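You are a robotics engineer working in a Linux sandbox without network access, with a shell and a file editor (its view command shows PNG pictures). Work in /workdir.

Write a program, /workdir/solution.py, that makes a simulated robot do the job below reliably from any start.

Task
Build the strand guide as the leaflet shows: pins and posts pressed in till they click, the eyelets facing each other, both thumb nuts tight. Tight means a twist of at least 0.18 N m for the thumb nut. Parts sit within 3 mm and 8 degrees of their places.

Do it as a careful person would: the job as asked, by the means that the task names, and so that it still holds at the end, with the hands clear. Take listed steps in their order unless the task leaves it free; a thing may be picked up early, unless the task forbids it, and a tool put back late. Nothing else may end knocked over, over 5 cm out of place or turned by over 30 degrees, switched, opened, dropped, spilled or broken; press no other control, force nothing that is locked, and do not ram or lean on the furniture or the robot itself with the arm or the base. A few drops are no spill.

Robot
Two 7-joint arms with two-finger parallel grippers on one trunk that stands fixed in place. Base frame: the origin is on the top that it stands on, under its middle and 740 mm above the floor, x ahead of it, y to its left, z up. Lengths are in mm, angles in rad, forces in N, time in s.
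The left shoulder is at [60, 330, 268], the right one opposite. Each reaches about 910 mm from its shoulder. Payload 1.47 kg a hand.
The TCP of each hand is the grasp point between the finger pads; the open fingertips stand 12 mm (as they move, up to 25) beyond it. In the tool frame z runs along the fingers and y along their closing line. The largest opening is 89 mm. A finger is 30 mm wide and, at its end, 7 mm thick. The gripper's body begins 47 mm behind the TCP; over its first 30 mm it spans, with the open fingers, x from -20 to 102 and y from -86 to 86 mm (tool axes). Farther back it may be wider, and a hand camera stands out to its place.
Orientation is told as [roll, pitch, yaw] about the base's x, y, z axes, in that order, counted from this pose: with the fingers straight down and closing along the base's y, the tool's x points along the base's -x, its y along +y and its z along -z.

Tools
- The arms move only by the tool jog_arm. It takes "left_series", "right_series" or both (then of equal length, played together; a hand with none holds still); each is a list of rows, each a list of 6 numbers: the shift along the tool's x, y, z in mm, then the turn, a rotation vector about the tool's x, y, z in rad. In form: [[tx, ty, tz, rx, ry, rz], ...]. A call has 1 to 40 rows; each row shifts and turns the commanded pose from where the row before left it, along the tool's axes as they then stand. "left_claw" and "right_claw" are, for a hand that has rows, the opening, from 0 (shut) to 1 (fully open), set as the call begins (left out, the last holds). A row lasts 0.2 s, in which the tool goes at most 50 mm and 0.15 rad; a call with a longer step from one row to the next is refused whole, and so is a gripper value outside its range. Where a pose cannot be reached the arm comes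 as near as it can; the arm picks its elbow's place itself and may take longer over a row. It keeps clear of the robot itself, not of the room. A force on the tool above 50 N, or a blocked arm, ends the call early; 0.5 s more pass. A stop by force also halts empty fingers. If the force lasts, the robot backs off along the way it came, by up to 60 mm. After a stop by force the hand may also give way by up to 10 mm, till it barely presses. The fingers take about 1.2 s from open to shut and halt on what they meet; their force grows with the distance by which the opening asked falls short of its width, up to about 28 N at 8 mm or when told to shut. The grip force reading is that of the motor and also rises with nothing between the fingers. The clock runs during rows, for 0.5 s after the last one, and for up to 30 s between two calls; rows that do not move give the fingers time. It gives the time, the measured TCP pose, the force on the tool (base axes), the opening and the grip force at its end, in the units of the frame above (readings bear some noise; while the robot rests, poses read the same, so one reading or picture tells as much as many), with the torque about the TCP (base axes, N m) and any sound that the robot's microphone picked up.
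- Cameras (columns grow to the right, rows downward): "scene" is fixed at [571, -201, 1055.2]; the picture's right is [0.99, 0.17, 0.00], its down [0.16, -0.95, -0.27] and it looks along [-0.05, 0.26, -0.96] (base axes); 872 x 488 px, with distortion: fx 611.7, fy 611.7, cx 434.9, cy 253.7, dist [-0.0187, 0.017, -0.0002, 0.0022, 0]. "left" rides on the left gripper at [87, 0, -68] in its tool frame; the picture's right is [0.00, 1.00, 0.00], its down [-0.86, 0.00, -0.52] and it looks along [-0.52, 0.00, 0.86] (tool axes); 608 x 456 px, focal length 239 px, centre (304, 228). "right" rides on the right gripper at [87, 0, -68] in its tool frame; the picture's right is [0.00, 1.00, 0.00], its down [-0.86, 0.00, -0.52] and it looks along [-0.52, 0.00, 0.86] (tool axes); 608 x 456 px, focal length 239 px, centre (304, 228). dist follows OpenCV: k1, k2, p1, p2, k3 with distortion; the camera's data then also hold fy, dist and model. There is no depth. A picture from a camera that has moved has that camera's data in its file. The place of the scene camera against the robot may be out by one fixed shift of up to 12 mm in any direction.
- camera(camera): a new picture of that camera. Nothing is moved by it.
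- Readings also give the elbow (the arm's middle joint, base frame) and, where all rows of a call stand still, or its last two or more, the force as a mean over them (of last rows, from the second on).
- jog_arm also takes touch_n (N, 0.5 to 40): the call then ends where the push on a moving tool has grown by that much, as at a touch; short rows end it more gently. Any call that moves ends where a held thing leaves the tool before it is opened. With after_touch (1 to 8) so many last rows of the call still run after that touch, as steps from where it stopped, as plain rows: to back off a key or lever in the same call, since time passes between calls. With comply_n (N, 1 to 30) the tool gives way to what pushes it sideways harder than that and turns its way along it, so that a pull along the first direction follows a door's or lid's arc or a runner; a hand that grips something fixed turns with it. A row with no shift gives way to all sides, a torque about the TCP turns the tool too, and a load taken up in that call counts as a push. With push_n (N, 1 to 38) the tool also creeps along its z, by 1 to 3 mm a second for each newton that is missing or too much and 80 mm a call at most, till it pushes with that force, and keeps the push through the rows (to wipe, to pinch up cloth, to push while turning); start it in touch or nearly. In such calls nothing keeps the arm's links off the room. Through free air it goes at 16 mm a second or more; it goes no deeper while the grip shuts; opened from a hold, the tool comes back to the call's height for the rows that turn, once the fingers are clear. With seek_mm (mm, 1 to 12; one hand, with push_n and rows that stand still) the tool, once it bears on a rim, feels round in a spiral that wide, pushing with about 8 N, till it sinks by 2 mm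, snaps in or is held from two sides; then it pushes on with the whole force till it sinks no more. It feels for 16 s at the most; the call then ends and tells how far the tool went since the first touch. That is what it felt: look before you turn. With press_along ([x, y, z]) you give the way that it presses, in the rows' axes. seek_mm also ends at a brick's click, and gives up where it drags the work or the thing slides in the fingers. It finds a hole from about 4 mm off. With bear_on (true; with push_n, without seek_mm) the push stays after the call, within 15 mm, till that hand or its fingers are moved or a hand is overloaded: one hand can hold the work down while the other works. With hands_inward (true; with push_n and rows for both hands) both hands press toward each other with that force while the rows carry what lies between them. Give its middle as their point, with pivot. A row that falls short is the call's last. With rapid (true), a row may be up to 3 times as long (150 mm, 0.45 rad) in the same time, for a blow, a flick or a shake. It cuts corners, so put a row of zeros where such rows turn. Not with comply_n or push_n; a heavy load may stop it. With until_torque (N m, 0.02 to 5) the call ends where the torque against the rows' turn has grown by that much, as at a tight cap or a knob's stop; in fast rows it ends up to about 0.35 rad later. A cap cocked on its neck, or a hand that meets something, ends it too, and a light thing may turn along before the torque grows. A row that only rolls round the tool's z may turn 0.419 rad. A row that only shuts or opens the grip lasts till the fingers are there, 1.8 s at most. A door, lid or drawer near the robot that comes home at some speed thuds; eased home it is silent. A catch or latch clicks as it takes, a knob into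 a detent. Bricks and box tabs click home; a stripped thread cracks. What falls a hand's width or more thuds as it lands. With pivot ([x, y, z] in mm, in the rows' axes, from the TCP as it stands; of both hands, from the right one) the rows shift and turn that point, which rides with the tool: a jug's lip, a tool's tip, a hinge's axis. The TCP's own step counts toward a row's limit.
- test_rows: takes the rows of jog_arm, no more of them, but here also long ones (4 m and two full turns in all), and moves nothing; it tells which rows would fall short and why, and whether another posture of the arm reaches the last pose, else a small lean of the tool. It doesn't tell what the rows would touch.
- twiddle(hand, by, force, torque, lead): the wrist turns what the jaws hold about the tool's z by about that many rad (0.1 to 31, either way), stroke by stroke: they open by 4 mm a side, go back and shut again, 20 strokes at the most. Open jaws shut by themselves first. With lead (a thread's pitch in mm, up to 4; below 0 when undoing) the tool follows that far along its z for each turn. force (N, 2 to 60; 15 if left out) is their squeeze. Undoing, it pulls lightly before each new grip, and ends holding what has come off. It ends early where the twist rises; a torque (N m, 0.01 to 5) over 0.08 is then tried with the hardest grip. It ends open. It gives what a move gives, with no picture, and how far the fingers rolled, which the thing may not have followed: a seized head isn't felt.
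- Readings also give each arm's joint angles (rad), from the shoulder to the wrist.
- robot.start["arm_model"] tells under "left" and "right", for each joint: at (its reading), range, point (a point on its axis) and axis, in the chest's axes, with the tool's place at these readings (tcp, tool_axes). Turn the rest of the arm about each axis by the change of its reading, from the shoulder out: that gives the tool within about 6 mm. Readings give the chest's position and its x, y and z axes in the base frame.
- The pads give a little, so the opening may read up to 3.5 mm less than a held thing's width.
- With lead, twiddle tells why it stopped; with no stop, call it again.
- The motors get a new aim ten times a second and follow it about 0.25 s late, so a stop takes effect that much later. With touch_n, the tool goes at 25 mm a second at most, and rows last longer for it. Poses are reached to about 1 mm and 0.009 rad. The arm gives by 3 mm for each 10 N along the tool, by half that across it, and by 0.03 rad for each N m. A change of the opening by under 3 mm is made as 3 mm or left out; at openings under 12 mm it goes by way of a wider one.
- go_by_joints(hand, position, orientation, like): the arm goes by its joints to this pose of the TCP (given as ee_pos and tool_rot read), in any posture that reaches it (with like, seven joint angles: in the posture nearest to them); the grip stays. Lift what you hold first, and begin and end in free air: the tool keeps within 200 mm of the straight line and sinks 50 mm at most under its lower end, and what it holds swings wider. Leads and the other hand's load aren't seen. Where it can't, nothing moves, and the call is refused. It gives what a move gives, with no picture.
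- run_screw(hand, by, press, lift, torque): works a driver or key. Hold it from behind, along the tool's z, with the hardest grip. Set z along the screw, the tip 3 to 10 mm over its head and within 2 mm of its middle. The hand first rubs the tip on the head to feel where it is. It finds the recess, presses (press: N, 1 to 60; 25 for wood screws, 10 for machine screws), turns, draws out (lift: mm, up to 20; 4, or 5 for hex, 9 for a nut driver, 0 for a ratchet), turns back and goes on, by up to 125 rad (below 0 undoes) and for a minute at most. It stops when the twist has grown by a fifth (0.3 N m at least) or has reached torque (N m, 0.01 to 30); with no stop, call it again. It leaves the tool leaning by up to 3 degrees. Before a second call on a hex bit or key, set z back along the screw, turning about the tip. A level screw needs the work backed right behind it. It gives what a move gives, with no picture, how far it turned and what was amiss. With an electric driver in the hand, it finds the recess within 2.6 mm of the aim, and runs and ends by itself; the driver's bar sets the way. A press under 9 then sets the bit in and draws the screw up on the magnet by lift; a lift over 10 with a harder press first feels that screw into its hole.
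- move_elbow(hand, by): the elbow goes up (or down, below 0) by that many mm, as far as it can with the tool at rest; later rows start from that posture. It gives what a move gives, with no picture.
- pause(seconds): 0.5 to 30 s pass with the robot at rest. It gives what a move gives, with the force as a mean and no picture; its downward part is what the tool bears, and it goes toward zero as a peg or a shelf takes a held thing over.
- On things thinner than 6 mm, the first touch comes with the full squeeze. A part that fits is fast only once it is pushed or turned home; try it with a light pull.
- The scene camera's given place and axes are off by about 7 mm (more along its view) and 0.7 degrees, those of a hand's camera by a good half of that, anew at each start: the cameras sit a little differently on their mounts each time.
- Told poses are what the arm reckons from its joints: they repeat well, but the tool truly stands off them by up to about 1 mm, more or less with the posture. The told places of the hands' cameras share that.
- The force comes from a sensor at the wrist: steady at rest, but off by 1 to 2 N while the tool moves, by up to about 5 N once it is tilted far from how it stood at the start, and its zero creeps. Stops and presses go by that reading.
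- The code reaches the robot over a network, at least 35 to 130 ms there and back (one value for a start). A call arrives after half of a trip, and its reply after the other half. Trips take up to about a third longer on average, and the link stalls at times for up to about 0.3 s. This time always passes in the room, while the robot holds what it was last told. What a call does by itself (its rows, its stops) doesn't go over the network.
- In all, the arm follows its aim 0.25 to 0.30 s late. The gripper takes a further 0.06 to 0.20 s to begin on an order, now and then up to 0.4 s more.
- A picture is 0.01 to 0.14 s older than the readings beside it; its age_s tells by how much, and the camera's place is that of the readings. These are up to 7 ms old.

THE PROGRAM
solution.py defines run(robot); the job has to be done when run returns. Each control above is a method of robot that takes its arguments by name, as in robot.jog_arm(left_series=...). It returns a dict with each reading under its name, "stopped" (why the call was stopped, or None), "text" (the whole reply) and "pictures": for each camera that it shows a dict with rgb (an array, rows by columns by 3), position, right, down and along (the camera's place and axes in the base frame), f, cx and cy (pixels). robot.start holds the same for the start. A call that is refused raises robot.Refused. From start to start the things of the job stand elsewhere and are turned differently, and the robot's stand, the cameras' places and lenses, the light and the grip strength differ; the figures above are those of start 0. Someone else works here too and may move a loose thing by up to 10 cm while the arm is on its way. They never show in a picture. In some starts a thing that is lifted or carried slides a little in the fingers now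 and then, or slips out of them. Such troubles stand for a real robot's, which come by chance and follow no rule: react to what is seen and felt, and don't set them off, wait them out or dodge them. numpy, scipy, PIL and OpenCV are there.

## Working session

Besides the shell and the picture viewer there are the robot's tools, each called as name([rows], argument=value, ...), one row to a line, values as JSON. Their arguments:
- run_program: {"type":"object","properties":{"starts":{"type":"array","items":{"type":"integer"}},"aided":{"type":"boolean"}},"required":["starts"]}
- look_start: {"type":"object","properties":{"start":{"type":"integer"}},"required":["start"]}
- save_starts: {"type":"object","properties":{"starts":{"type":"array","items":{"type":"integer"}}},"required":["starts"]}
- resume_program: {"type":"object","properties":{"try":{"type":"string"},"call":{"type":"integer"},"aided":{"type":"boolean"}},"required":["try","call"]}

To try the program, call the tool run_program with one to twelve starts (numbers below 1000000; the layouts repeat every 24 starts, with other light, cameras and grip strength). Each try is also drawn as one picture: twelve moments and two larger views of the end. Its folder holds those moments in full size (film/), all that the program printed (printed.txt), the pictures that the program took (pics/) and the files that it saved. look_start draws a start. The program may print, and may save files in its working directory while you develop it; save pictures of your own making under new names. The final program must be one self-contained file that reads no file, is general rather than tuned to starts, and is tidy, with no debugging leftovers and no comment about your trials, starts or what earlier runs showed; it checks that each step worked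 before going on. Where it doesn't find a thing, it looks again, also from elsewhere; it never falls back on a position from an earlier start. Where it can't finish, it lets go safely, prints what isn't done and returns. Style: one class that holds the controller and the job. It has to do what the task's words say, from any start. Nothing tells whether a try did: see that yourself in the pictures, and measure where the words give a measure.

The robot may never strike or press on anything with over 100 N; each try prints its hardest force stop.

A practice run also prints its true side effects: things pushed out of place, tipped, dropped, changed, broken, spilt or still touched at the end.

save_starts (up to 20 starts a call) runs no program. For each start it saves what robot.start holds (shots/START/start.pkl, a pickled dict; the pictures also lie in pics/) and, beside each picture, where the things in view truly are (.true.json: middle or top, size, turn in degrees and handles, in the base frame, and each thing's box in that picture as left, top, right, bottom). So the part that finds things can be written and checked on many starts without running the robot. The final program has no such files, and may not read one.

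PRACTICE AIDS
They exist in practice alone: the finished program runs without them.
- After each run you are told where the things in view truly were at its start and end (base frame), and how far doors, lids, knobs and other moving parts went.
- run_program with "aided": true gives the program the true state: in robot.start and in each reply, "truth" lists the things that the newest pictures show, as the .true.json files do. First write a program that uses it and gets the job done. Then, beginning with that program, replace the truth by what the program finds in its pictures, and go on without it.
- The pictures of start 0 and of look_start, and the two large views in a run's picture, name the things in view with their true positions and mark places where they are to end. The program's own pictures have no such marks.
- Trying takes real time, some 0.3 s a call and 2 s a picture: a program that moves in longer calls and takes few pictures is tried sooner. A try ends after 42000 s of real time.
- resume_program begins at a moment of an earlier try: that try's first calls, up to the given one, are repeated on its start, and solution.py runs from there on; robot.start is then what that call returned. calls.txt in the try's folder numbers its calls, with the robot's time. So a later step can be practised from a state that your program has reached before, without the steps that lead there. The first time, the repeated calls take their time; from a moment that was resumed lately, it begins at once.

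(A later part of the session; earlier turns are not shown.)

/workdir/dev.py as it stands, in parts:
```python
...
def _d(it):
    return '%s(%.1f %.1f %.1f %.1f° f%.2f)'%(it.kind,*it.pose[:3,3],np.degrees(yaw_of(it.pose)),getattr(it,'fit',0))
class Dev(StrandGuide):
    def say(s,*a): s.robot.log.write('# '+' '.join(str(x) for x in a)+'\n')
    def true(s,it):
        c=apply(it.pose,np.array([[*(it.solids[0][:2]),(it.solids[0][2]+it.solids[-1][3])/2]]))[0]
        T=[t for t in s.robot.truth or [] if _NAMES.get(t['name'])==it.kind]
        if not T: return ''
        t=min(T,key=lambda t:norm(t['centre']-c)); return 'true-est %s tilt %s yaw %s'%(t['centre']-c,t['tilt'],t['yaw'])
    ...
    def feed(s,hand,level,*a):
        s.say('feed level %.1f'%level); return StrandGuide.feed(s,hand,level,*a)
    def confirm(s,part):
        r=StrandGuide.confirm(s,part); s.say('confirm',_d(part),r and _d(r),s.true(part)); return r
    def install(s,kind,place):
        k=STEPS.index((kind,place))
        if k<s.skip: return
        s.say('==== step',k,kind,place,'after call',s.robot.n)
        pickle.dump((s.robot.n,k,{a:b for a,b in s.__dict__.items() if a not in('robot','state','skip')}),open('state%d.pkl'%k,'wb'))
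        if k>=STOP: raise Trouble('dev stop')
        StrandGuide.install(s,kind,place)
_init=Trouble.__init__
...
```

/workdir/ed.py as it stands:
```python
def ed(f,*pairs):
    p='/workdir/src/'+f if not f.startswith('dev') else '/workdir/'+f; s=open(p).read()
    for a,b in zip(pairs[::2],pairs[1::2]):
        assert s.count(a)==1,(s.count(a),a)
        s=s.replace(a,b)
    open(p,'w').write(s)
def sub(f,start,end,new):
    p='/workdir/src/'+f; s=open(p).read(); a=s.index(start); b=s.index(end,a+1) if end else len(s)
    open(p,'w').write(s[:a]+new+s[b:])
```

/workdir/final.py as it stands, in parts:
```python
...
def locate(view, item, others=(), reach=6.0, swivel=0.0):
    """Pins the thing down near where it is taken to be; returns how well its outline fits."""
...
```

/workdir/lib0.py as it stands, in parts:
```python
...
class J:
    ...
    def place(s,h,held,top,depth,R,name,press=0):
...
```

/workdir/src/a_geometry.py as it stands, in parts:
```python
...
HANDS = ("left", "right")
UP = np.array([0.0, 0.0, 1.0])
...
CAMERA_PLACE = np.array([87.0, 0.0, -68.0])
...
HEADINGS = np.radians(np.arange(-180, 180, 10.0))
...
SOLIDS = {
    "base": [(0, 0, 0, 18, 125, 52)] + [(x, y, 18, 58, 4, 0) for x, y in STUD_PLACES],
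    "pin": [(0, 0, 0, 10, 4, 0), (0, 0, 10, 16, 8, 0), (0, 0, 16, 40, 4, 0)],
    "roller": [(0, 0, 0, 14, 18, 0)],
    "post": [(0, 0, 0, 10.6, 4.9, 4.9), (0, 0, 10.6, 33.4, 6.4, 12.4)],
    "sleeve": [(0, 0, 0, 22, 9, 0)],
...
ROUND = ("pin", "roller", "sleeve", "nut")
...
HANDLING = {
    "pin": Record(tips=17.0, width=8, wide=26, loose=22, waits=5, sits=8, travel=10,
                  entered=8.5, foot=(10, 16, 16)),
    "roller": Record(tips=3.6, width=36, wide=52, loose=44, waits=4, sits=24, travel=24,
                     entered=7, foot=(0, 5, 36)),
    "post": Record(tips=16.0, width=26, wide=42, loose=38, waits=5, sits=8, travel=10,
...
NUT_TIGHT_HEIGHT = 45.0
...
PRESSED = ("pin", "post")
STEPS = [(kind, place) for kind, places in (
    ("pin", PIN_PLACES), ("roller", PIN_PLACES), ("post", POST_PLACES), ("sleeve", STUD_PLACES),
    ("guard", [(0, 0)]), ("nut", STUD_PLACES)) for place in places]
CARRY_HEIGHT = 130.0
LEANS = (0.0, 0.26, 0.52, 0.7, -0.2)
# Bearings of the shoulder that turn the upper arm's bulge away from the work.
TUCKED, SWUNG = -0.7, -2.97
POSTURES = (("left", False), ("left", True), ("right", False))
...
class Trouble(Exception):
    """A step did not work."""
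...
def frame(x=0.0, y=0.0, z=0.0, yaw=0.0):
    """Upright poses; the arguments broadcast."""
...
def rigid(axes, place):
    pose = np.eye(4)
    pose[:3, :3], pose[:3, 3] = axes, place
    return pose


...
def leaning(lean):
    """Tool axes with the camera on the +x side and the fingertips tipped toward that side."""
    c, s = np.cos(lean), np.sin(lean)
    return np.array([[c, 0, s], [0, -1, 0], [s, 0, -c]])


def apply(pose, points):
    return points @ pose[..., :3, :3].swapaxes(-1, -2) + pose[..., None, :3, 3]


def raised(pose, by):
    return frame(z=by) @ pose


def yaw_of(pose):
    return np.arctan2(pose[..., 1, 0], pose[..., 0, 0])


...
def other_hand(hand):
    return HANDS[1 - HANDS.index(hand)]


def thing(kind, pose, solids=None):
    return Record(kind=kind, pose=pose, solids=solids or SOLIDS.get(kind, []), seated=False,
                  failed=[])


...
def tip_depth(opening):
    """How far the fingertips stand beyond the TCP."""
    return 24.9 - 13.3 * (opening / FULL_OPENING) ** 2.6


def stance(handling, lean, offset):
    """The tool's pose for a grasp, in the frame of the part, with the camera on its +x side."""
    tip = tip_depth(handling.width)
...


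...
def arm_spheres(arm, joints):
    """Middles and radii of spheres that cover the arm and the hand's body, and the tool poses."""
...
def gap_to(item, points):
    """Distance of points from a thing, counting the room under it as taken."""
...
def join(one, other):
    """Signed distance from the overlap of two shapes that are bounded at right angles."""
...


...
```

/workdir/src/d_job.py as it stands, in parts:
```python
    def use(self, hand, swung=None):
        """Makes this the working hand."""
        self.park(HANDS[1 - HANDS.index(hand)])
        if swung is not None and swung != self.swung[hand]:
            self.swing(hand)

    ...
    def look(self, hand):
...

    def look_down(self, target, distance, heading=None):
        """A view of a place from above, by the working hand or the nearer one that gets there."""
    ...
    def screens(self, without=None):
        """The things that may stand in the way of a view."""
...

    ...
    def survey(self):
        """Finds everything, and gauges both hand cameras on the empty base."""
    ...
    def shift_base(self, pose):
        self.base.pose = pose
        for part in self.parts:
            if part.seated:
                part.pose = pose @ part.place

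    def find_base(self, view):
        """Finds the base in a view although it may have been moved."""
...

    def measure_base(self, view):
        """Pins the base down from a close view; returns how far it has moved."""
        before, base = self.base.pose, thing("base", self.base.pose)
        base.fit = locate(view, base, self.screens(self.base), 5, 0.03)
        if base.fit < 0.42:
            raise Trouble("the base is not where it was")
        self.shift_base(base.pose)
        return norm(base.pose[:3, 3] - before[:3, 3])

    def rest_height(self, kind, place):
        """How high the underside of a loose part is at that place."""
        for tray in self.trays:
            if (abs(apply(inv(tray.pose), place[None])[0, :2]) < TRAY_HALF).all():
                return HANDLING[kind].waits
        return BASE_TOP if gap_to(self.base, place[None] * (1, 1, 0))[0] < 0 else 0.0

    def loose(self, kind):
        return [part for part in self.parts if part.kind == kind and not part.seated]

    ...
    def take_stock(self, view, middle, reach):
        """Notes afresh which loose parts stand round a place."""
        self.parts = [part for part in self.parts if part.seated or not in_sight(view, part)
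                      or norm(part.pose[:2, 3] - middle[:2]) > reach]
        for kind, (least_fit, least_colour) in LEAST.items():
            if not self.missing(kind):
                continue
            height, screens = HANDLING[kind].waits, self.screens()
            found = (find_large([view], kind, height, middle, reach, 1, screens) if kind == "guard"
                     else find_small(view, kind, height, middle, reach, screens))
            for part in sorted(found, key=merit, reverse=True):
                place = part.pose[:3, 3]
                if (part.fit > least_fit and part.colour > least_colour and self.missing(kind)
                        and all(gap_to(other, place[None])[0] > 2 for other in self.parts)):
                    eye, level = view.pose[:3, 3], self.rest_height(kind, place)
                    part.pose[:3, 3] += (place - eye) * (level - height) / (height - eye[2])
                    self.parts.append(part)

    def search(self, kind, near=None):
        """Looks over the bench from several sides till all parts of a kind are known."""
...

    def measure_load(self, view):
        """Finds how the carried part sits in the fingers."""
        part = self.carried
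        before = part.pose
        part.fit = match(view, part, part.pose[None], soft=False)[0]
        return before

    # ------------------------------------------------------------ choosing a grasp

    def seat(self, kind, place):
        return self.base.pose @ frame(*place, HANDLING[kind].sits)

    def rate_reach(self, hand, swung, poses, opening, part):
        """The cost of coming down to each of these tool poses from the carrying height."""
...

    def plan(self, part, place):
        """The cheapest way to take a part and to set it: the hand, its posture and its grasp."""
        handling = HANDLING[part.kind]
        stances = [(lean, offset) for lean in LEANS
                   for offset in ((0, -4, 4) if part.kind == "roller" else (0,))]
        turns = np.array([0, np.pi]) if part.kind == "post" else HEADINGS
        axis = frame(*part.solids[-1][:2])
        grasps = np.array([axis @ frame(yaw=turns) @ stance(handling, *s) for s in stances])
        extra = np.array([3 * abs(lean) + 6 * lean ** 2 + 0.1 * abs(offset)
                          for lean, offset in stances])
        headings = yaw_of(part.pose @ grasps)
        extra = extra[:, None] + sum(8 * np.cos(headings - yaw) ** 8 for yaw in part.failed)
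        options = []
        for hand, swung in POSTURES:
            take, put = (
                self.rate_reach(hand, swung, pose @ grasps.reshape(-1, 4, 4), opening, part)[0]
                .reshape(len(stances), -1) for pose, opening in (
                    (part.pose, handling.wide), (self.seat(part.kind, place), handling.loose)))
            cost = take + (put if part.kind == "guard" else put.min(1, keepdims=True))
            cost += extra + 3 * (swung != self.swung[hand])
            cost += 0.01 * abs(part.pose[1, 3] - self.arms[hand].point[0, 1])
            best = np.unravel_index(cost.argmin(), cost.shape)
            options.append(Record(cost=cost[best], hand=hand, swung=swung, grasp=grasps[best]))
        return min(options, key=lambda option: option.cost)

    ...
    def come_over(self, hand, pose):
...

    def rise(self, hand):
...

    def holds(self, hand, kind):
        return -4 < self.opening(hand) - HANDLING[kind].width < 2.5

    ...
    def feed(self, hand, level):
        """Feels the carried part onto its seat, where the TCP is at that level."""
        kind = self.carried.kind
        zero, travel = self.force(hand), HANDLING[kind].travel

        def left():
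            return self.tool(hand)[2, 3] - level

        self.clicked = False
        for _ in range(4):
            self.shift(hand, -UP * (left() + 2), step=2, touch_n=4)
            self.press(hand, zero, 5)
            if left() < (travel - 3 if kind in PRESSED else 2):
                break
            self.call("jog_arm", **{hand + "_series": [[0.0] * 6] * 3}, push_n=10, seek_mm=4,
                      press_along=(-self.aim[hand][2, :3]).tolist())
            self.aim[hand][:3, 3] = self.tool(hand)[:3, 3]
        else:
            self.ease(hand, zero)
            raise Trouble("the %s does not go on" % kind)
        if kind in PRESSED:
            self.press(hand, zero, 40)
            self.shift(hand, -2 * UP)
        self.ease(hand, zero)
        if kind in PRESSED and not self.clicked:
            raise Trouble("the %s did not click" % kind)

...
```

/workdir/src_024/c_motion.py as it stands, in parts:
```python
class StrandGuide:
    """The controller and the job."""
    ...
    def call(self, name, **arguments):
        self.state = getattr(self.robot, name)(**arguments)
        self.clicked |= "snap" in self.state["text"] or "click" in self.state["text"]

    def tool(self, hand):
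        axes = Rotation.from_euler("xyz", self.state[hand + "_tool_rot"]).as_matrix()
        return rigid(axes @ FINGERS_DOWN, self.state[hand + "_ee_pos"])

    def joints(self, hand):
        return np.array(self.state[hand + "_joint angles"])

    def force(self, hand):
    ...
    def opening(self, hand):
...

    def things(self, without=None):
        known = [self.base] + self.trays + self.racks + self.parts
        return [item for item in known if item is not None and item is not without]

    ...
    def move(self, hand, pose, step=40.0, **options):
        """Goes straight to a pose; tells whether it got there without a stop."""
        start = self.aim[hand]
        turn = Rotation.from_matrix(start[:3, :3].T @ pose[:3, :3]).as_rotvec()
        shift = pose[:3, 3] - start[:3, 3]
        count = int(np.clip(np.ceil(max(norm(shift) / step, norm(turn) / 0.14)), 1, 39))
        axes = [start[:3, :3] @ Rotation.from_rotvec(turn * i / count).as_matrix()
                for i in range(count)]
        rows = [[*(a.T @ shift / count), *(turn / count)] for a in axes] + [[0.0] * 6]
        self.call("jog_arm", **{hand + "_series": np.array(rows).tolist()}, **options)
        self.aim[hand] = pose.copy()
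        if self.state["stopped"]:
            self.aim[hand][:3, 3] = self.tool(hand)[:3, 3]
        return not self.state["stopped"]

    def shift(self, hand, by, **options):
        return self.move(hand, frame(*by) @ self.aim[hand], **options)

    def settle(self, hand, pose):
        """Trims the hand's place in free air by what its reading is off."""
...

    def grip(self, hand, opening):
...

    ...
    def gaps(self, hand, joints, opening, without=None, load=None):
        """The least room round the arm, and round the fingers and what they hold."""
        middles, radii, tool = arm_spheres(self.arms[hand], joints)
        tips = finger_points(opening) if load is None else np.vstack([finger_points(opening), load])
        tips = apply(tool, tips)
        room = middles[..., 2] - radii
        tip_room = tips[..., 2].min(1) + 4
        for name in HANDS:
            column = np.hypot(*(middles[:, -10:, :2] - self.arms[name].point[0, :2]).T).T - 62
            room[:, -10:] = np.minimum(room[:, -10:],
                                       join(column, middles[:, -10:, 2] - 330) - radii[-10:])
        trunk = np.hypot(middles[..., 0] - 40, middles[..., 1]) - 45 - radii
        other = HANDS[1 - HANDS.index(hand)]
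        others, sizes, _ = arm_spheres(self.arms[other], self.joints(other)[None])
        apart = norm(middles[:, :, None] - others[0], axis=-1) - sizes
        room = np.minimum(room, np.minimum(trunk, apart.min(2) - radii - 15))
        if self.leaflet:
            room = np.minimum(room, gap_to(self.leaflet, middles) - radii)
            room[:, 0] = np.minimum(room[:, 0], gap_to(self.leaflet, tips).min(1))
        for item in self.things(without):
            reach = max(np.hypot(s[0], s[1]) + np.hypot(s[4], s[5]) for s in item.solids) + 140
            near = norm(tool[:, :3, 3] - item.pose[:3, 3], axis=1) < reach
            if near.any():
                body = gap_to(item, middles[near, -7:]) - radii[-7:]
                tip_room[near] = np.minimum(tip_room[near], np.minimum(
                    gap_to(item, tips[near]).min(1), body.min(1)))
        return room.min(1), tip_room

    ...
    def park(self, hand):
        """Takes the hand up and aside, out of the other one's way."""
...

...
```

```bash
cd /workdir; cat ed.py; cat sm.py; cat tmp/feed.py; ls runs | tail -30; cat vt.py
```

```text
def ed(f,*pairs):
    p='/workdir/src/'+f if not f.startswith('dev') else '/workdir/'+f; s=open(p).read()
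    for a,b in zip(pairs[::2],pairs[1::2]):
        assert s.count(a)==1,(s.count(a),a)
        s=s.replace(a,b)
    open(p,'w').write(s)
def sub(f,start,end,new):
    p='/workdir/src/'+f; s=open(p).read(); a=s.index(start); b=s.index(end,a+1) if end else len(s)
    open(p,'w').write(s[:a]+new+s[b:])
import sys,glob,re
for d in sorted(glob.glob('/workdir/runs/%s_*'%sys.argv[1]),key=lambda x:int(x.split('start')[1])):
    L=open(d+'/log.txt').read().split('\n'); step='-'; out=[]; seeks=[]; hard=0; pk=[]; prev=0
    for l in L:
        if l.startswith('# ===='): step=l.split()[3]
        elif 'TROUBLE' in l or 'REFUSED' in l or 'Error' in l or 'leant' in l or 'thud' in l or 'crack' in l or 'left the' in l: out.append('  [%s] %s'%(step,re.sub(r'\[.*?\]','',l)[:170]))
        if "'seek'" in l: seeks.append(step)
        if 'passed its limit' in l: hard+=1
        if 'snap' in l: pk.append('%.0f'%prev)
        m=re.search(r' F\[(.*?)\]',l)
        if m: prev=float(m.group(1).split()[2])
    print(d.split('/')[-1],'last step',step,'seeks',','.join(seeks),'hard',hard,'snapF',','.join(pk))
    for o in out[:int(sys.argv[2]) if len(sys.argv)>2 else 8]: print(o)
import sys,glob,re
import numpy as np
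run=sys.argv[1]; kinds=sys.argv[2].split(',')
for d in sorted(glob.glob('/workdir/runs/%s_*'%run),key=lambda x:int(x.split('start')[1])):
    L=open(d+'/log.txt').read().split('\n'); level=None
    for i,l in enumerate(L):
        if l.startswith('# ===='): step,kind=l.split()[3:5]
        if l.startswith('# plan'): lean=re.search(r'lean (\S+)',l).group(1); hand=re.search(r'(left|right)',l).group(1)[0]
        if l.startswith('# base'): b=re.search(r'true-est \[(.*?)\]',l); b=np.array(b.group(1).split(),float) if b else np.zeros(3)
        if l.startswith('# load'): e=re.search(r'true-est \[(.*?)\]',l); e=np.array(e.group(1).split(),float) if e else np.zeros(3)
        if l.startswith('# feed') and kind in kinds:
            level=float(l.split()[3]); out=[]; p0=None
            for m in L[i+1:]:
                if m.startswith('#') or 'claw' in m: break
                p=np.array(re.search(r' \[(.*?)\] F',m).group(1).split(),float); F=np.array(re.search(r' F\[(.*?)\]',m).group(1).split(),float)
                if p0 is None: p0=p
                out.append(('S(%.1f)'%np.hypot(*(p-p0)[:2]) if 'seek' in m else '')+'%.1f/%.0f'%(p[2]-level,F[2])+('!' if 'snap' in m else ''))
                if 'snap' in m: break
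            if len(sys.argv)<4 or any('S' in o for o in out): print(d.split('start')[1],step,kind,hand,lean,'err',(e-b)[:3].round(1) if abs(e).max()<20 else '?',' '.join(out[:14]))
020_start4
020_start44
020_start6
020_start62
020_start8
021_start0
022_start0
022_start1
022_start2
022_start3
023_start1
023_start4
023_start5
024_start0
024_start10
024_start11
024_start12
024_start15
024_start2
024_start3
024_start4
024_start5
024_start6
024_start7
024_start8
025_start11
026_start13
026_start16
026_start17
026_start20
from tools import *
import time,sys
exec(open('/workdir/src/a_geometry.py').read()+open('/workdir/src/b_vision.py').read())
np.set_printoptions(suppress=True,precision=2,linewidth=200)
def V(run,s,n,mount=np.eye(4)):
    p,tool,w=pq(run,s,n)[:3];v=make_view(p,tool,w,mount);v.rgb=p['rgb'];return v
def draw(v,items,scale=1,others=None):
    im=cv2.resize(v.rgb,None,fx=scale,fy=scale,interpolation=cv2.INTER_CUBIC)
    for it in items:
        P,_=outline(v,it,[o for o in (others or []) if o is not it])
        for u in project(v,apply(it.pose,P)): cv2.circle(im,tuple(((u+.5)*scale-.5).round().astype(int).tolist()),1 if scale>1 else 0,(255,0,255),-1)
    return im
def show(it): return '%s(%.0f %.0f %.0f° fit %.2f col %.2f)'%(it.kind,*it.pose[:2,3],np.degrees(yaw_of(it.pose)),getattr(it,'fit',0),getattr(it,'colour',0))
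def W(run,s,n):
    d=pickle.load(open(f'/workdir/runs/{run}_start{s}/v/{n}.pkl','rb')); rgb=cv2.imread(f'/workdir/runs/{run}_start{s}/v/{n}.png')[...,::-1].copy()
    T=d['told']; v=make_view(dict(right=T[:3,0],down=T[:3,1],along=T[:3,2],position=T[:3,3],f=d['f'],cx=304,cy=228,rgb=rgb),d['tool'],d['opening'],d['mount']); v.rgb=rgb; v.d=Record(**d); v.n=n; return v
def calls(run,s): return sorted(int(os.path.basename(f)[:-4]) for f in glob.glob(f'/workdir/runs/{run}_start{s}/v/*.pkl'))
exec(open('/workdir/src/c_motion.py').read()+open('/workdir/src/d_job.py').read())
def J(run,s,k):
    n,k,d=pickle.load(open(f'/workdir/runs/{run}_start{s}/state{k}.pkl','rb')); j=StrandGuide.__new__(StrandGuide); j.__dict__.update(d)
    j.state={h+'_joint angles':[.7,0,-1.02 if h=='left' else .39,1.47,.25,1.49,-.9] for h in HANDS}; j.state['right_joint angles'][0]=-.7
    j.state.update({h+'_gripper_width':88 for h in HANDS}); return j
def callers(run,s): return {c:pickle.load(open(f'/workdir/runs/{run}_start{s}/v/{c}.pkl','rb'))['caller'] for c in calls(run,s)}
```

```bash
cd /workdir; ls runs/024_start11 | head -40; awk '/==== step 0 /,/==== step 1 /' runs/024_start11/log.txt | cut -c1-200; awk '/==== step 15 /,/==== step 16 /' runs/024_start11/log.txt | cut -c1-260
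```

```text
calls.txt
film
film.png
log.txt
pics
printed.txt
solution.py
state0.pkl
state1.pkl
state10.pkl
state11.pkl
state12.pkl
state13.pkl
state14.pkl
state15.pkl
state16.pkl
state2.pkl
state3.pkl
state4.pkl
state5.pkl
state6.pkl
state7.pkl
state8.pkl
state9.pkl
v
# ==== step 0 pin (30, 16.5) after call 46
# plan pin(294.4 -30.2 5.0 0.0° f0.38) right False cost 3.1 lean 0.00 head 30
47 89s jog_a r {'claw': 0.29} [ 316.5 -199.3  194.6] F[-0.1 -0.2  0.4] w26.0   
48 92s go_by r  [294.  -30.  130.2] F[ 0.1 -0.2  0.2] w26.0 [0.88, -0.15, 0.03, 2.51, 0.0, 0.78, 0.38]  
49 94s pause r  [294.1 -30.3 130.3] F[ 0.  -0.2  0.1] w26.0   
50 95s jog_a r  [294.4 -29.8  89.2] F[-0.1  0.   0.4] w26.0   
51 camera right
52 96s jog_a r  [295.5 -27.3  77. ] F[ 0.  -0.3  0. ] w26.0   
53 98s jog_a r {'touch': 8} [295.6 -27.3  46.5] F[ 0.  -0.1  0.2] w26.0 [0.87, 0.08, 0.04, 2.56, -0.01, 0.51, 0.39]  
54 100s jog_a r {'claw': 0.0} [295.6 -27.3  46.5] F[0.  0.  0.2] w8.0   
55 102s jog_a r  [295.5 -27.8 130.2] F[ 0.1  0.  -0.4] w8.0   
56 104s go_by r  [449.1 166.6 130.4] F[-0.2 -0.3  0. ] w8.0 [0.91, 0.64, -0.01, 1.44, 0.01, 1.07, 1.91]  
57 106s pause r  [448.8 166.7 130.1] F[ 0.2 -0.1 -0.1] w8.0   
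58 camera right
# base base(443.1 132.0 0.0 52.5° f0.38) true-est [-0.1 -0.   0. ] tilt 0 yaw 52.0
# load pin(448.8 166.8 88.6 -87.7° f0.24) slid [0. 0. 0.] true-est [-0.7  1.3  0.4] tilt 0 yaw -45.0
59 108s jog_a r  [448.3 165.9  69.1] F[-0.1 -0.1 -0.1] w8.0   
60 camera right
# base base(442.8 131.9 0.0 52.4° f0.38) true-est [0.2 0.1 0. ] tilt 0 yaw 52.0
# load pin(448.3 166.0 27.6 -87.7° f0.33) slid [0. 0. 0.] true-est [-1.2  1.1  0.4] tilt 0 yaw -45.0
61 109s jog_a r  [448.3 165.8  63.7] F[ 0.1 -0.1  0. ] w8.0   
# feed level 49.5
62 111s jog_a r {'touch': 4} [448.8 165.1  57.5] F[ 0.6 -0.2 -0.8] w8.0  stopped in row 6 (right hand): F changed by as much as was asked 
63 112s jog_a r  [448.8 165.2  57.6] F[ 0.8 -2.5  1.7] w8.0   
64 113s jog_a r  [449.  165.2  57.2] F[ 0.1 -2.3  2.7] w8.0   
65 114s jog_a r  [448.9 165.   56.8] F[-0.1 -1.1  3.8] w8.0   
66 115s jog_a r  [448.9 164.9  56.1] F[-0.3 -1.7  5.1] w8.0   
67 116s jog_a r  [448.9 164.7  55.6] F[-1.1 -1.1  8. ] w8.0   
68 117s jog_a r  [448.7 164.7  54.7] F[-0.4 -1.6 10.4] w8.0   
69 118s jog_a r  [448.8 164.7  53.9] F[-2.1 -2.8 14. ] w8.0   
70 119s jog_a r  [448.6 164.5  53.4] F[-1.1 -1.5 16.1] w8.0   
71 120s jog_a r  [448.8 164.5  49.4] F[-0.1 -0.7 14.9] w8.0   heard: snap
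72 122s jog_a r  [448.9 164.6  49.3] F[-1.5 -2.5 18. ] w8.0   
73 123s jog_a r  [449.  165.   49.3] F[ 2.3 -0.8 -1.2] w8.0   
74 124s jog_a r {'claw': 0.25} [448.2 165.1  50.3] F[ 0.   0.1 -0.1] w21.6   
75 126s jog_a r  [448.1 164.9 130.9] F[-0.2  0.  -0.2] w21.6   
76 camera right
# base base(443.2 132.2 0.0 52.4° f0.38) true-est [-0.2 -0.2  0. ] tilt 0 yaw 52.0
# confirm pin(448.4 166.0 8.0 52.4° f0.33) pin(448.2 165.5 8.0 52.4° f0.29) true-est [-0.4 -0.   0. ] tilt 1 yaw -45.0
# ==== step 1 pin (-30, 16.5) after call 76
# ==== step 15 nut (75, 32) after call 488
# plan nut(712.8 159.2 4.0 0.0° f0.71) left True cost 2.9 lean -0.20 head -150
489 690s jog_a l {'claw': 0.47} [433.8 141.8 129.5] F[ 0.  -0.4  0. ] w42.0   
490 694s go_by l  [711.1 158.1 129.7] F[ 0.5 -0.5 -0.4] w42.0 [2.96, -0.83, -2.41, 1.35, -0.77, 1.1, -1.94]  
491 696s pause l  [711.  158.3 129.7] F[ 0.3 -0.6 -0.4] w42.0   
492 697s jog_a l  [710.6 157.9  75.5] F[ 0.2 -0.4 -0.2] w42.0   
493 camera left
494 698s jog_a l  [710.3 157.   64. ] F[ 0.3 -0.5 -0.3] w42.0   
495 700s jog_a l {'touch': 8} [710.2 157.2  33.7] F[ 0.2 -0.4 -0.4] w42.0 [2.92, -1.01, -2.36, 1.38, -0.98, 1.0, -1.82]  
496 702s jog_a l {'claw': 0.0} [710.2 157.2  33.8] F[ 0.4 -0.8 -0.1] w26.4   
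497 704s jog_a l  [710.4 157.2 130.4] F[ 0.4 -0.7 -0.9] w26.4   
498 706s go_by l  [463.3 210.9 129.8] F[ 0.1 -0.1 -1. ] w26.4 [2.84, -0.07, -2.48, 2.26, -0.26, 0.95, -0.83]  
499 707s pause l  [463.6 210.5 129.9] F[ 0.2 -0.3 -1. ] w26.4   
500 camera left
# base base(442.3 132.9 0.0 52.2° f0.38) true-est [ 0.7 -0.9  0. ] tilt 0 yaw 52.0
# load nut(463.2 212.3 100.1 72.1° f0.48) slid [0. 0. 0.] true-est [-0.2  1.7 -0.1] tilt 1 yaw 114.0
501 709s jog_a l  [463.3 210.4  97.6] F[-0.1 -0.2 -0.8] w26.4   
502 camera left
# TROUBLE the base is not where it was
# base base(442.3 132.9 0.0 52.2° f0.38) true-est [ 0.7 -0.9  0. ] tilt 0 yaw 52.0
503 710s jog_a l  [463.1 210.3 130. ] F[ 0.1 -0.6 -1. ] w26.4   
504 712s jog_a r  [ 559.5 -430.2  449.5] F[ 0.3 -0.5 -0.5] w44.4   
505 714s go_by l  [391.  151.7 204.3] F[ 0.4 -0.9 -0.8] w26.4 [2.95, 0.7, -2.42, 2.71, 0.64, 0.69, -0.3]  
506 716s pause l  [391.3 151.7 204.3] F[ 0.3 -1.  -1. ] w26.4   
507 camera left
508 718s go_by l  [464.3 210.6 130.4] F[ 0.3  0.2 -0.8] w26.4 [2.82, -0.07, -2.45, 2.26, -0.26, 0.96, -0.83]  
509 719s pause l  [463.8 210.1 129.7] F[ 0.1  0.1 -1. ] w26.4   
510 camera left
# base base(442.5 132.8 0.0 52.3° f0.38) true-est [ 0.5 -0.8  0. ] tilt 0 yaw 52.0
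# load nut(463.4 211.9 99.9 72.2° f0.42) slid [0. 0. 0.] true-est [-0.4  1.1  0.1] tilt 1 yaw 114.0
511 721s jog_a l  [462.8 209.3  97.6] F[-0.2 -0.2 -1. ] w26.4   
512 camera left
# base base(442.1 132.9 0.0 52.0° f0.38) true-est [ 0.9 -0.9  0. ] tilt 0 yaw 52.0
# load nut(462.4 211.1 67.8 72.1° f0.44) slid [0. 0. 0.] true-est [-0.4  1.9  0.2] tilt 1 yaw 114.0
513 722s jog_a l  [463.2 209.5  92.2] F[-0.2 -0.4 -0.9] w26.4   
# feed level 82.2
514 724s jog_a l {'touch': 4} [463.3 209.3  86.4] F[ 1.1 -0.9 -0.6] w26.4  stopped in row 6 (left hand): F changed by as much as was asked 
515 725s jog_a l  [464.  209.4  86.1] F[-0.8 -2.6  1.5] w26.4   
516 726s jog_a l  [463.9 209.1  82.8] F[ 0.4 -1.3 -1. ] w26.4   
517 727s jog_a l  [463.3 209.   82.1] F[-1.7 -0.5  0.9] w26.4   
518 728s jog_a l  [463.3 209.   82.1] F[-1.4  1.3  4.6] w26.4   
519 729s jog_a l  [463.3 209.1  82.2] F[ 2.  -2.1 -1.3] w26.4   
520 730s jog_a l {'claw': 0.43} [462.7 209.9  82.1] F[ 0.1 -0.2 -0.5] w37.6   
521 732s jog_a l  [462.7 209.9 129.3] F[ 0.  -0.4 -0.6] w37.6   
522 camera left
# base base(442.0 133.6 0.0 52.6° f0.38) true-est [ 1.  -0.6  0. ] tilt 0 yaw 53.0
# confirm nut(462.2 212.6 52.4 52.6° f0.44) nut(462.4 211.9 52.4 52.6° f0.59) true-est [ 0.8 -0.6 -0.4] tilt 0 yaw 114.0
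523 733s jog_a l {'claw': 0.43} [462.7 209.8 129.2] F[-0.1 -0.1 -0.5] w37.6   
524 735s go_by l  [462.1 213.3 130.2] F[-0.1 -0.2 -0.4] w37.6 [2.6, 0.04, -2.32, 2.38, 0.04, 0.79, -0.05]  
525 736s pause l  [462.2 213.  130.2] F[ 0.1 -0.3 -0.4] w37.6   
526 737s jog_a l  [461.8 212.4 110.4] F[-0.1 -0.6 -0.2] w37.6   
527 camera left
# base base(441.9 133.4 0.0 52.5° f0.38) true-est [ 1.1 -0.4  0. ] tilt 0 yaw 53.0
528 738s jog_a l  [462.4 211.8 101.6] F[ 0.2 -0.2 -0.3] w37.6   
529 740s jog_a l {'touch': 8} [462.2 212.3  81.9] F[-0.1 -0.3 -0.2] w37.6 [2.58, -0.12, -2.3, 2.42, -0.15, 0.65, 0.09]  
530 793s twidd l {'by': 15} [463.  212.2  80.1] F[ 0.1  0.  -0.2] w40.8   fingers rolled: 14.992 | strokes: 6
531 798s jog_a l  [463.1 212.7  80.5] F[-0.2 -0.2 -0.4] w40.8   
532 851s twidd l {'by': 15} [461.9 211.9  79.1] F[ 0.2 -0.1 -0.4] w40.8   fingers rolled: 14.992 | strokes: 6
533 856s jog_a l  [462.1 212.   79.2] F[ 0.   0.  -0.4] w40.8   
534 894s twidd l {'by': 15} [462.  212.5  79. ] F[ 0.4 -0.1 -0.3] w40.4  the twist at the wrist rose to the torque asked for fingers rolled: 7.522 | strokes: 5
535 896s jog_a l  [461.4 212.9 129.5] F[ 0.   0.  -0.3] w40.4   
536 camera left
# base base(441.7 133.9 0.0 52.8° f0.38) true-est [ 0.3 -0.9  0. ] tilt 0 yaw 53.0
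# confirm nut(461.6 213.0 45.0 52.8° f0.44) nut(462.0 212.5 45.0 52.8° f0.50) true-est [ 0.4 -0.   0. ] tilt 0 yaw 102.0
# ==== step 16 nut (-75, 32) after call 536
```

```bash
cd /workdir; python3 sm.py 024 6; cat tmp/drops.py; cat tmp/collect.py
```

```text
024_start0 last step 16 seeks 1,10,11,12 hard 0 snapF 13,21,14,15,16,25,18
024_start2 last step 16 seeks 0,1,2,10,10,10,10,11 hard 0 snapF 8,18,25,16,8,16,16
  [5] # TROUBLE the roller is not where it was
  [7] 261 417s jog_a r   F w2.0  stopped in row 6 (right hand): the held thing left the tool 
  [7] # TROUBLE the roller has left the fingers
  [10] # TROUBLE the post does not go on
  [16] 582 1040s jog_a l {'touch': 8}  F w42.9  stopped in row 6 (left hand): the arm was blocked (forearm on something outside) the left forearm leant on something, up to 50 N 
  [16] # TROUBLE the fingers met something beside the nut
024_start3 last step 16 seeks 3 hard 0 snapF 13,13,16,10,11,24,19
  [11] 406 558s jog_a l {'touch': 8}  F w42.0   the left forearm leant on something, up to 11 N
  [11] 407 559s jog_a l {'claw': 0.0}  F w26.4   the left forearm leant on something, up to 12 N
  [11] 408 561s jog_a l   F w26.4   the left forearm leant on something, up to 12 N
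  [16] 568 898s jog_a l {'touch': 8}  F w40.8  stopped in row 4 (left hand): the arm was blocked (forearm on something outside) the left forearm leant on something, up to 56 N |
  [16] # TROUBLE the fingers met something beside the nut
  [16] 569 900s jog_a l   F w40.8   the left forearm leant on something, up to 6 N | hardest press of base, trunk or arm so far: 55 N
024_start4 last step 11 seeks 0,10,11 hard 0 snapF 23,20,20,13,17,31,12
  [11] # TROUBLE the base is not where it was
  [11] # TROUBLE no loose post is in sight
  [11] # TROUBLE no loose post is in sight
  [11] # TROUBLE the post could not be set
024_start5 last step 16 seeks 0,10,12,14,14 hard 1 snapF 22,22,11,12,16,24,21
  [15] 487 689s jog_a l   F w20.8   heard: thud
  [15] # TROUBLE the nut has left the fingers
  [15] 488 689s jog_a l   F w0.0  stopped in row 1 (left hand): the held thing left the tool 
  [15] 562 800s jog_a l {'touch': 8}  F w42.1   the left forearm leant on something, up to 24 N
  [15] 563 801s jog_a l {'claw': 0.0}  F w26.8   the left forearm leant on something, up to 25 N
  [15] 564 803s jog_a l   F w26.8   the left forearm leant on something, up to 25 N
024_start6 last step 16 seeks 0,2,13 hard 0 snapF 20,21,22,18,14,22,22
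024_start7 last step 4 seeks 0,2,4,4,4,4,4,4,4,4,4 hard 1 snapF 24,25,23,19
  [4] # TROUBLE the pin did not click
  [4] # TROUBLE the pin does not go on
  [4] # TROUBLE the pin does not go on
  [4] # TROUBLE the pin could not be set
024_start8 last step 16 seeks 2,11,12,13 hard 0 snapF 23,17,24,19,17,19,19
024_start10 last step 16 seeks 0,12 hard 0 snapF 20,23,11,10,11,22,14
024_start11 last step 16 seeks 10,11 hard 0 snapF 16,15,16,21,12,21,23
  [15] # TROUBLE the base is not where it was
  [16] 540 902s jog_a l   F w40.4   the left forearm leant on something, up to 6 N
  [16] 542 903s jog_a l   F w40.4   the left forearm leant on something, up to 27 N
  [16] 543 904s jog_a l   F w40.4   the left forearm leant on something, up to 34 N | hardest press of base, trunk or arm so far: 34 N
  [16] 544 906s jog_a l   F w40.4   the left forearm leant on something, up to 34 N | hardest press of base, trunk or arm so far: 34 N
  [16] 545 908s jog_a l {'touch': 8}  F w40.4  stopped in row 4 (left hand): the arm was blocked (forearm on something outside) the left forearm leant on something, up to 59 N |
024_start12 last step 16 seeks 1,3,10,11,12 hard 0 snapF 17,23,16,21,9,17,10
  [4] 179 go_by_joints REFUSED it found no way there; nothing moved
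  [6] 232 354s jog_a l   F w2.3  stopped in row 6 (left hand): the held thing left the tool 
  [6] # TROUBLE the roller has left the fingers
  [15] # TROUBLE the base is not where it was
  [16] 599 1003s jog_a l {'touch': 8}  F w40.3   the left forearm leant on something, up to 47 N | hardest press of base, trunk or arm so far: 47 N
  [16] 600 1004s jog_a l {'claw': 0.0}  F w26.8   the left forearm leant on something, up to 47 N | hardest press of base, trunk or arm so far: 47 N
024_start15 last step 1 seeks 1,1,1,1 hard 0 snapF 11
  [1] 83 132s go_by r   F w0.0  stopped (right hand): the held thing left the tool 
  [1] # TROUBLE the hand cannot get over its place
  [1] # TROUBLE the pin has left the fingers
  [1] # TROUBLE the pin does not go on
  [1] # TROUBLE the pin could not be set
import json
def drops(runs=('026',)):
    out=[]
    for run in runs:
        for d in sorted(glob.glob(f'/workdir/runs/{run}_start*')):
            s=int(d.split('start')[1])
            for l in open(d+'/log.txt'):
                if l.startswith('# DROP ['):
                    kind,far,close,at,c,tilt,yaw=json.loads(l[7:]); out.append(Record(run=run,s=s,kind=kind,far=far,close=close,at=np.array(at),c=np.array(c),tilt=tilt,yaw=yaw))
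    return out
def install(s,kind,place):
    k=STEPS.index((kind,place))
    if k<s.skip: return
    if k>0: raise Trouble('dev stop')
    rng=np.random.default_rng(int(s.base.pose[0,3]*10))
    B=s.base.pose.copy(); n=0
    def onb(x,y): return apply(B,np.array([[x,y,0.]]))[0]
    L=[('pin',None),('pin',onb(rng.uniform(-90,-20),-5)),('pin',onb(-150,-130)),('pin',s.trays[0].pose[:3,3]*0+min(s.trays,key=lambda t:t.pose[1,3]).pose[:3,3]),('sleeve',None),('post',None),('nut',None),('nut',onb(60,-170)),('post',onb(-40,-200)),('sleeve',onb(60,0)),('roller',onb(-10,0)),('guard',onb(170,-10))]
    for kind,where in L:
        try:
            s.pick(kind,dict(pin=PIN_PLACES[3],roller=PIN_PLACES[3],post=POST_PLACES[0],guard=(0,0)).get(kind,STUD_PLACES[0]))
            part=s.carried; h=part.hand
            if where is not None:
                poses=frame(*where[:2],130,HEADINGS)@rigid(leaning(np.arcsin(s.aim[h][2,0])),0)
                c,_=s.rate(h,poses,s.swung[h],30,part); s.go(h,poses[(c+rng.uniform(0,2,len(c))).argmin()])
            at=s.tool(h)[:3,3]*(1,1,0)
            s.carried=None; s.parts.remove(part)
            s.call('jog_arm',left_series=[[1.5,2,0,0,0,0]]*4,left_claw=1.0) if h=='left' else s.call('jog_arm',right_series=[[1.5,2,0,0,0,0]]*4,right_claw=1.0)
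            s.aim[h]=s.tool(h); s.call('pause',seconds=1.5)
            v=s.look_down(at,300); far=s.robot.n
            seen=getattr(s,'seen',[]); known=seen+[bounds(p)[0] for p in s.parts if p.kind==kind]
            T=[t for t in s.robot.truth if _NAMES.get(t['name'])==kind and all(norm(t['centre']-c)>8 for c in known)]
            if not T: s.say('DROP',kind,'not seen',far); continue
            t=min(T,key=lambda t:norm(t['centre']-at)); s.seen=seen+[np.array(t['centre'])]; h=v.hand; y0=yaw_of(s.tool(h)); close=[]
            for dy in (0,2.2,-2.2):
                if s.hover(h,np.array(t['centre']),170,y0+dy,(0.0,0.15,0.38,0.6)[:2] if t['centre'][0]<720 else (0.3,0.6)): s.look(h); close.append(s.robot.n)
            s.say('DROP',json.dumps([kind,far,close,at.round().tolist(),t['centre'],t['tilt'],t['yaw']]))
        except Trouble as e:
            for h in HANDS: s.rise(h)
            if s.carried: s.grip(s.carried.hand,88); s.carried=None
Dev.install=install
```

```bash
cd /workdir; cp -r src src_026; python3 - <<'EOF'
from ed import *
ed('a_geometry.py',
'''    return Record(kind=kind, pose=pose, solids=solids or SOLIDS.get(kind, []), seated=False,
                  failed=[])''',
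'''    """A known thing. A part that has been set has its place on the base; fast ones are done."""
    return Record(kind=kind, pose=pose, solids=solids or SOLIDS.get(kind, []), place=None,
                  fast=False, fallen=False, tried=[])''',
'''CARRY_HEIGHT = 130.0
''','''CARRY_HEIGHT = 130.0
ATTEMPTS = 6
''')
ed('c_motion.py',
'''        self.clicked |= "snap" in self.state["text"] or "click" in self.state["text"]
''','''        self.clicked |= "snap" in self.state["text"] or "click" in self.state["text"]
        part = self.carried
        if part and not self.holds(part.hand, part.width):
            self.carried = None
            self.forget(part)
            self.aim = {hand: self.tool(hand) for hand in HANDS}
            self.lost_at = self.aim[part.hand][:3, 3].copy()
            raise Trouble("the %s has left the fingers" % part.kind)
''',
'''        self.clicked = False
        self.leaflet''','''        self.clicked = False
        self.lost_at = None
        self.leaflet''',
'''    def things(self, without=None):''','''    def holds(self, hand, width):
        return -4 < self.opening(hand) - width < 2.5

    def forget(self, part):
        self.parts = [other for other in self.parts if other is not part]

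    def things(self, without=None):''',
'''        count = int(np.clip(np.ceil(max(norm(shift)''','''        if norm(shift) > 10:
            self.spare_leaflet(hand)
        count = int(np.clip(np.ceil(max(norm(shift)''',
'''    def shift(self, hand, by, **options):''','''    def spare_leaflet(self, hand):
        """Raises the elbow of an arm that reaches closely over the leaflet."""
        joints = self.joints(hand)
        if self.leaflet and self.swung[hand] and abs(joints[0]) < abs(SWUNG):
            middles, radii, _ = arm_spheres(self.arms[hand], joints[None])
            if (gap_to(self.leaflet, middles) - radii).min() < 45:
                self.call("move_elbow", hand=hand, by=100)

    def shift(self, hand, by, **options):''',
'''        other = HANDS[1 - HANDS.index(hand)]
''','''        other = other_hand(hand)
''')
ed('d_job.py',
'''        self.park(HANDS[1 - HANDS.index(hand)])''','''        self.park(other_hand(hand))''',
'''            if part.seated:
                part.pose = pose @ part.place
''','''            if part.place:
                part.pose = self.seat(part)
''',
'''part.kind == kind and not part.seated]''','''part.kind == kind and not part.place]''',
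'''if part.seated or not in_sight''','''if part.place or not in_sight''',
'''    def seat(self, kind, place):
        return self.base.pose @ frame(*place, HANDLING[kind].sits)
''','''    def seat(self, part, place=None):
        tight = part.kind == "nut" and part.fast
        height = NUT_TIGHT_HEIGHT if tight else HANDLING[part.kind].sits
        return self.base.pose @ frame(*(place or part.place), height)
''',
'self.seat(part.kind, place), handling.loose','self.seat(part, place), handling.loose',
'for yaw in part.failed','for yaw in part.tried')
sub('d_job.py','    def measure_base(','    def rest_height(','''    def track_base(self, view):
        """Pins the base down from a close view; tells whether it is still about where it was."""
        base = thing("base", self.base.pose)
        base.fit = locate(view, base, self.screens(self.base), 5, 0.03)
        still = norm(base.pose[:3, 3] - self.base.pose[:3, 3]) < 2.5
        if base.fit < (0.3 if still else 0.42):
            return False
        self.shift_base(base.pose)
        return True

    def measure_base(self, hand):
        if not self.track_base(self.look(hand)):
            raise Trouble("the base is not where it was")

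''')
sub('d_job.py','    def measure_load(','    # ------------------------------------------------------------ choosing','')
sub('d_job.py','    def holds(',None,'''    def reach_down(self, hand, pose, height, what):
        """Lowers the open fingers round a part from that height, feeling for what is in the way."""
        self.move(hand, raised(pose, height))
        self.settle(hand, raised(pose, height))
        for _ in range(2):
            if not self.shift(hand, -UP * height / 2, step=5, touch_n=8):
                raise Trouble("the fingers met something beside the %s" % what)

    def pick(self, kind, place):
        """Takes a loose part of that kind, in a grasp that suits its place on the base."""
        self.search(kind)
        loose = self.loose(kind)
        if not loose:
            raise Trouble("no loose %s is in sight" % kind)
        part = min(loose, key=lambda item: norm(item.pose[:3, 3] - self.base.pose[:3, 3]))
        way = self.plan(part, place)
        hand = way.hand
        self.use(hand, way.swung)
        self.grip(hand, HANDLING[kind].wide)
        self.come_over(hand, part.pose @ way.grasp)
        self.move(hand, raised(part.pose @ way.grasp, 42), step=25)
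        part.fit = locate(self.look(hand), part, self.screens(part), 6, 0.06 * (kind not in ROUND))
        if part.fit < 0.28:
            self.forget(part)
            raise Trouble("the %s is not where it was" % kind)
        pose = part.pose @ way.grasp
        part.tried.append(yaw_of(pose))
        self.reach_down(hand, pose, 30, kind)
        self.grip(hand, 0)
        if not self.holds(hand, HANDLING[kind].width):
            self.grip(hand, HANDLING[kind].wide)
            self.forget(part)
            raise Trouble("the fingers missed the %s" % kind)
        part.hand, part.width = hand, HANDLING[kind].width
        part.held = inv(self.tool(hand)) @ part.pose
        part.held[1, 3] -= apply(part.held, np.array([[*part.solids[-1][:2], 0]]))[0, 1]
        self.carried = part
        self.rise(hand)

    def put(self, place):
        """Sets the carried part on its place."""
        part = self.carried
        hand, kind, handling = part.hand, part.kind, HANDLING[part.kind]
        turns = frame(yaw={"post": np.array([0, np.pi]), "guard": np.zeros(1)}.get(kind, HEADINGS))
        poses = self.seat(part, place) @ turns @ inv(part.held)
        cost, joints = self.rate_reach(hand, self.swung[hand], poses, handling.loose, part)
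        middle = self.base.pose[:3, 3] - self.base.pose[:3, 1] * 60
        cost += 0.01 * norm(apply(poses, CAMERA_PLACE[None])[:, 0, :2] - middle[:2], axis=1)
        cost += sum(3 * np.cos((yaw_of(poses) - yaw) / 2) ** 16 for yaw in part.tried[1:])
        turn = turns[(cost + 0.1 * abs(joints - self.joints(hand)).max(1)).argmin()]

        def goal(height=0.0):
            return raised(self.seat(part, place) @ turn @ inv(part.held), height)

        part.tried.append(yaw_of(goal()))
        self.come_over(hand, goal())
        for height in (handling.travel + 12, handling.travel + 5):
            self.measure_base(hand)
            self.move(hand, goal(height), step=15)
        self.settle(hand, goal(handling.travel + 5))
        self.feed(hand, goal()[2, 3])
        self.carried = None
        part.place, part.fast = place, self.clicked if kind in PRESSED else kind != "nut"
        part.pose = self.seat(part)
        self.grip(hand, handling.loose)
        self.rise(hand)

    def feed(self, hand, level):
        """Feels the carried part onto its seat, where the TCP is at that level."""
        kind, zero = self.carried.kind, self.force(hand)

        def enters():
            self.press(hand, zero, 10, level - 3)
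            return self.clicked or self.tool(hand)[2, 3] - level < HANDLING[kind].entered

        self.clicked = False
        if not enters():
            self.ease(hand, zero)
            self.call("jog_arm", **{hand + "_series": [[0.0] * 6] * 3}, push_n=10, seek_mm=4,
                      press_along=(-self.aim[hand][2, :3]).tolist())
            self.aim[hand][:3, 3] = self.tool(hand)[:3, 3]
            if not enters():
                self.ease(hand, zero)
                raise Trouble("the %s does not go on" % kind)
        if kind in PRESSED:
            slanted = kind == "pin" and abs(self.aim[hand][2, 0]) > 0.1
            self.press(hand, zero, 18 if slanted else 38, level - 3)
        self.ease(hand, zero)

    def press(self, hand, zero, most, floor):
        """Lowers the hand, giving way to the sides, till a click, that force or that height."""
        contact = np.inf
        for _ in range(30):
            force, height = self.force(hand) - zero, self.tool(hand)[2, 3]
            if self.clicked or force[2] > most or height < floor + 1:
                break
            if norm(force) < 2.5 and height < contact - 2:
                self.shift(hand, UP * (floor - height), step=2, touch_n=4)
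                contact = self.tool(hand)[2, 3]
            else:
                self.shift(hand, (force[0] / 2.2, force[1] / 2.2, -3 if most > 10 else -2))

    def ease(self, hand, zero):
        """Gives way till the hand no longer pushes."""
        for _ in range(6):
            force = self.force(hand) - zero
            if norm(force) < 3:
                break
            self.shift(hand, force / 2.2)

    def confirm(self, part):
        """Checks that a part is seen on its seat, and forgets it where it is not."""
        view = self.look(part.hand)
        for heading in (0.0, 2.0, -2.0):
            seen = thing(part.kind, part.pose)
            if self.track_base(view):
                seen.pose = part.pose
                seen.fit = locate(view, seen, self.screens(part), 3)
                if (seen.fit > (0.15 if part.kind == "pin" else 0.33)
                        and norm(seen.pose[:3, 3] - part.pose[:3, 3]) < 3):
                    return
            view = self.look_down(part.pose[:3, 3], 200, heading)
        self.lost_at = part.pose[:3, 3].copy()
        self.forget(part)
        raise Trouble("the %s is not seen on its place" % part.kind)

    # ------------------------------------------------------------ making parts fast

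    def push_home(self, part):
        """Presses on the top of a pin or post with the shut fingertips till it clicks."""
        top = part.solids[-1][3] + tip_depth(0)
        poses = frame(z=top, yaw=HEADINGS) @ rigid(leaning(0), 0)
        options = []
        for hand, swung in POSTURES:
            cost = self.rate_reach(hand, swung, part.pose @ poses, 0, part)[0]
            total = cost.min() + 3 * (swung != self.swung[hand]) + (hand != part.hand)
            options.append(Record(cost=total, hand=hand, swung=swung, grasp=poses[cost.argmin()]))
        way = min(options, key=lambda option: option.cost)
        hand = part.hand = way.hand
        self.use(hand, way.swung)
        self.grip(hand, 0)
        self.come_over(hand, part.pose @ way.grasp)
        self.measure_base(hand)
        pose = part.pose @ way.grasp
        self.move(hand, raised(pose, 15), step=15)
        self.settle(hand, raised(pose, 15))
        zero, self.clicked = self.force(hand), False
        self.press(hand, zero, 42, pose[2, 3] - 3)
        part.fast = self.clicked or self.tool(hand)[2, 3] < pose[2, 3] + 1
        self.ease(hand, zero)
        self.rise(hand)
        if not part.fast:
            raise Trouble("the %s did not click" % part.kind)

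    def tighten(self, nut):
        """Runs a nut down its stud till it is tight."""
        handling = HANDLING["nut"]
        upright = frame(z=2, yaw=HEADINGS) @ stance(handling, 0, 0)
        options = []
        for hand, swung in POSTURES:
            cost, joints = self.rate_reach(hand, swung, raised(nut.pose @ upright, -7),
                                           handling.loose, nut)
            for count in (16, 11, 7):
                sweeps = (np.arange(len(HEADINGS))[:, None] - np.arange(count)) % len(HEADINGS)
                total = (cost[sweeps].max(1) + 100 * (np.ptp(joints[sweeps, 6], axis=1) > 3.2)
                         + 2 * (16 - count) + 3 * (swung != self.swung[hand]) + (hand != nut.hand))
                options.append(Record(cost=total.min(), hand=hand, swung=swung, count=count,
                                      grasp=upright[total.argmin()]))
        way = min(options, key=lambda option: option.cost)
        hand, stroke = way.hand, np.radians(10) * (way.count - 1)
        nut.hand = hand
        self.use(hand, way.swung)
        self.grip(hand, handling.loose)
        self.come_over(hand, nut.pose @ way.grasp)
        self.move(hand, raised(nut.pose @ way.grasp, 28), step=25)
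        self.measure_base(hand)
        self.reach_down(hand, nut.pose @ way.grasp, 20, "nut")
        start = self.aim[hand].copy()
        for _ in range(8 if stroke > 2.5 else 60):
            self.spare_leaflet(hand)
            self.call("twiddle", hand=hand, by=15 if stroke > 2.5 else stroke, force=15,
                      torque=0.25, lead=1.25)
            self.aim[hand] = self.tool(hand)
            if "torque" in (self.state["stopped"] or ""):
                break
            start[2, 3] = self.aim[hand][2, 3]
            self.move(hand, start)
        else:
            raise Trouble("the nut does not get tight")
        nut.fast = True
        nut.pose = self.seat(nut)
        self.rise(hand)

    # ------------------------------------------------------------ the job

    def placed(self, kind, place):
        return next((part for part in self.parts if (part.kind, part.place) == (kind, place)), None)

    def install(self, kind, place):
        """Does what is still to be done for one part."""
        if not self.placed(kind, place):
            if not self.carried:
                self.pick(kind, place)
            self.put(place)
        part = self.placed(kind, place)
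        if not part.fast:
            (self.tighten if kind == "nut" else self.push_home)(part)
        self.confirm(part)

    def insist(self, kind, place):
        """Tries one step several times, looking afresh at the base after each trouble."""
        for attempt in range(ATTEMPTS):
            try:
                if attempt:
                    for hand in HANDS:
                        self.rise(hand)
                    view = self.look_down(self.base.pose[:3, 3], 280)
                    if not self.track_base(view):
                        self.find_base(view)
                return self.install(kind, place)
            except Trouble as trouble:
                print("Setback: %s." % trouble)
        raise Trouble("the %s could not be set" % kind)

    def build(self):
        steps = list(STEPS)
        try:
            self.survey()
            while steps:
                self.insist(*steps[0])
                steps.pop(0)
        except Trouble as trouble:
            print("Stopped: %s. Not done: %s." % (trouble, ", ".join(kind for kind, _ in steps)))
        self.carried = None
        for hand in HANDS:
            self.rise(hand)
            self.park(hand)


def run(robot):
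    StrandGuide(robot).build()
''')
s=open('dev.py').read()
a=s.index('    def measure_base(');b=s.index('    def plan(')
s=s[:a]+'''    def track_base(s,view):
        r=StrandGuide.track_base(s,view); s.say('base',r,_d(s.base),s.true(s.base)); return r
'''+s[b:]
s=s.replace('''        r=StrandGuide.confirm(s,part); s.say('confirm',_d(part),r and _d(r),s.true(part)); return r''','''        n=s.robot.n; StrandGuide.confirm(s,part); s.say('confirm',_d(part),s.true(part),'AGAIN' if s.robot.n>n+1 else '')''')
s=s.replace('def install(s,kind,place):','def insist(s,kind,place):').replace('StrandGuide.install(s,kind,place)','StrandGuide.insist(s,kind,place)')
s=s.replace("        s.say('feed level %.1f'%level);","        s.say('load',_d(s.carried),s.true(s.carried)); s.say('feed level %.1f'%level);")
open('dev.py','w').write(s)
s=open('sm.py').read().replace("or 'left the' in l","or 'left the' in l or 'AGAIN' in l or 'stray' in l")
open('sm.py','w').write(s)
EOF
./mk.sh; grep -n "seated\|failed" src/*.py; sed -n '/def search/,/def seat/p' src/d_job.py
```

```text
    def search(self, kind, near=None):
        """Looks over the bench from several sides till all parts of a kind are known."""
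        places = [item.pose[:3, 3] for item in self.trays + [self.base]]
        if near is not None:
            places = [near * (1, 1, 0)] + sorted(places, key=lambda place: norm(place - near))
        for heading in (None, 0.0, np.pi / 2, -np.pi / 2):
            for place in places:
                if not self.missing(kind):
                    return
                self.take_stock(self.look_down(place, 300, heading), place, 230)

    # ------------------------------------------------------------ choosing a grasp

    def seat(self, part, place=None):
```

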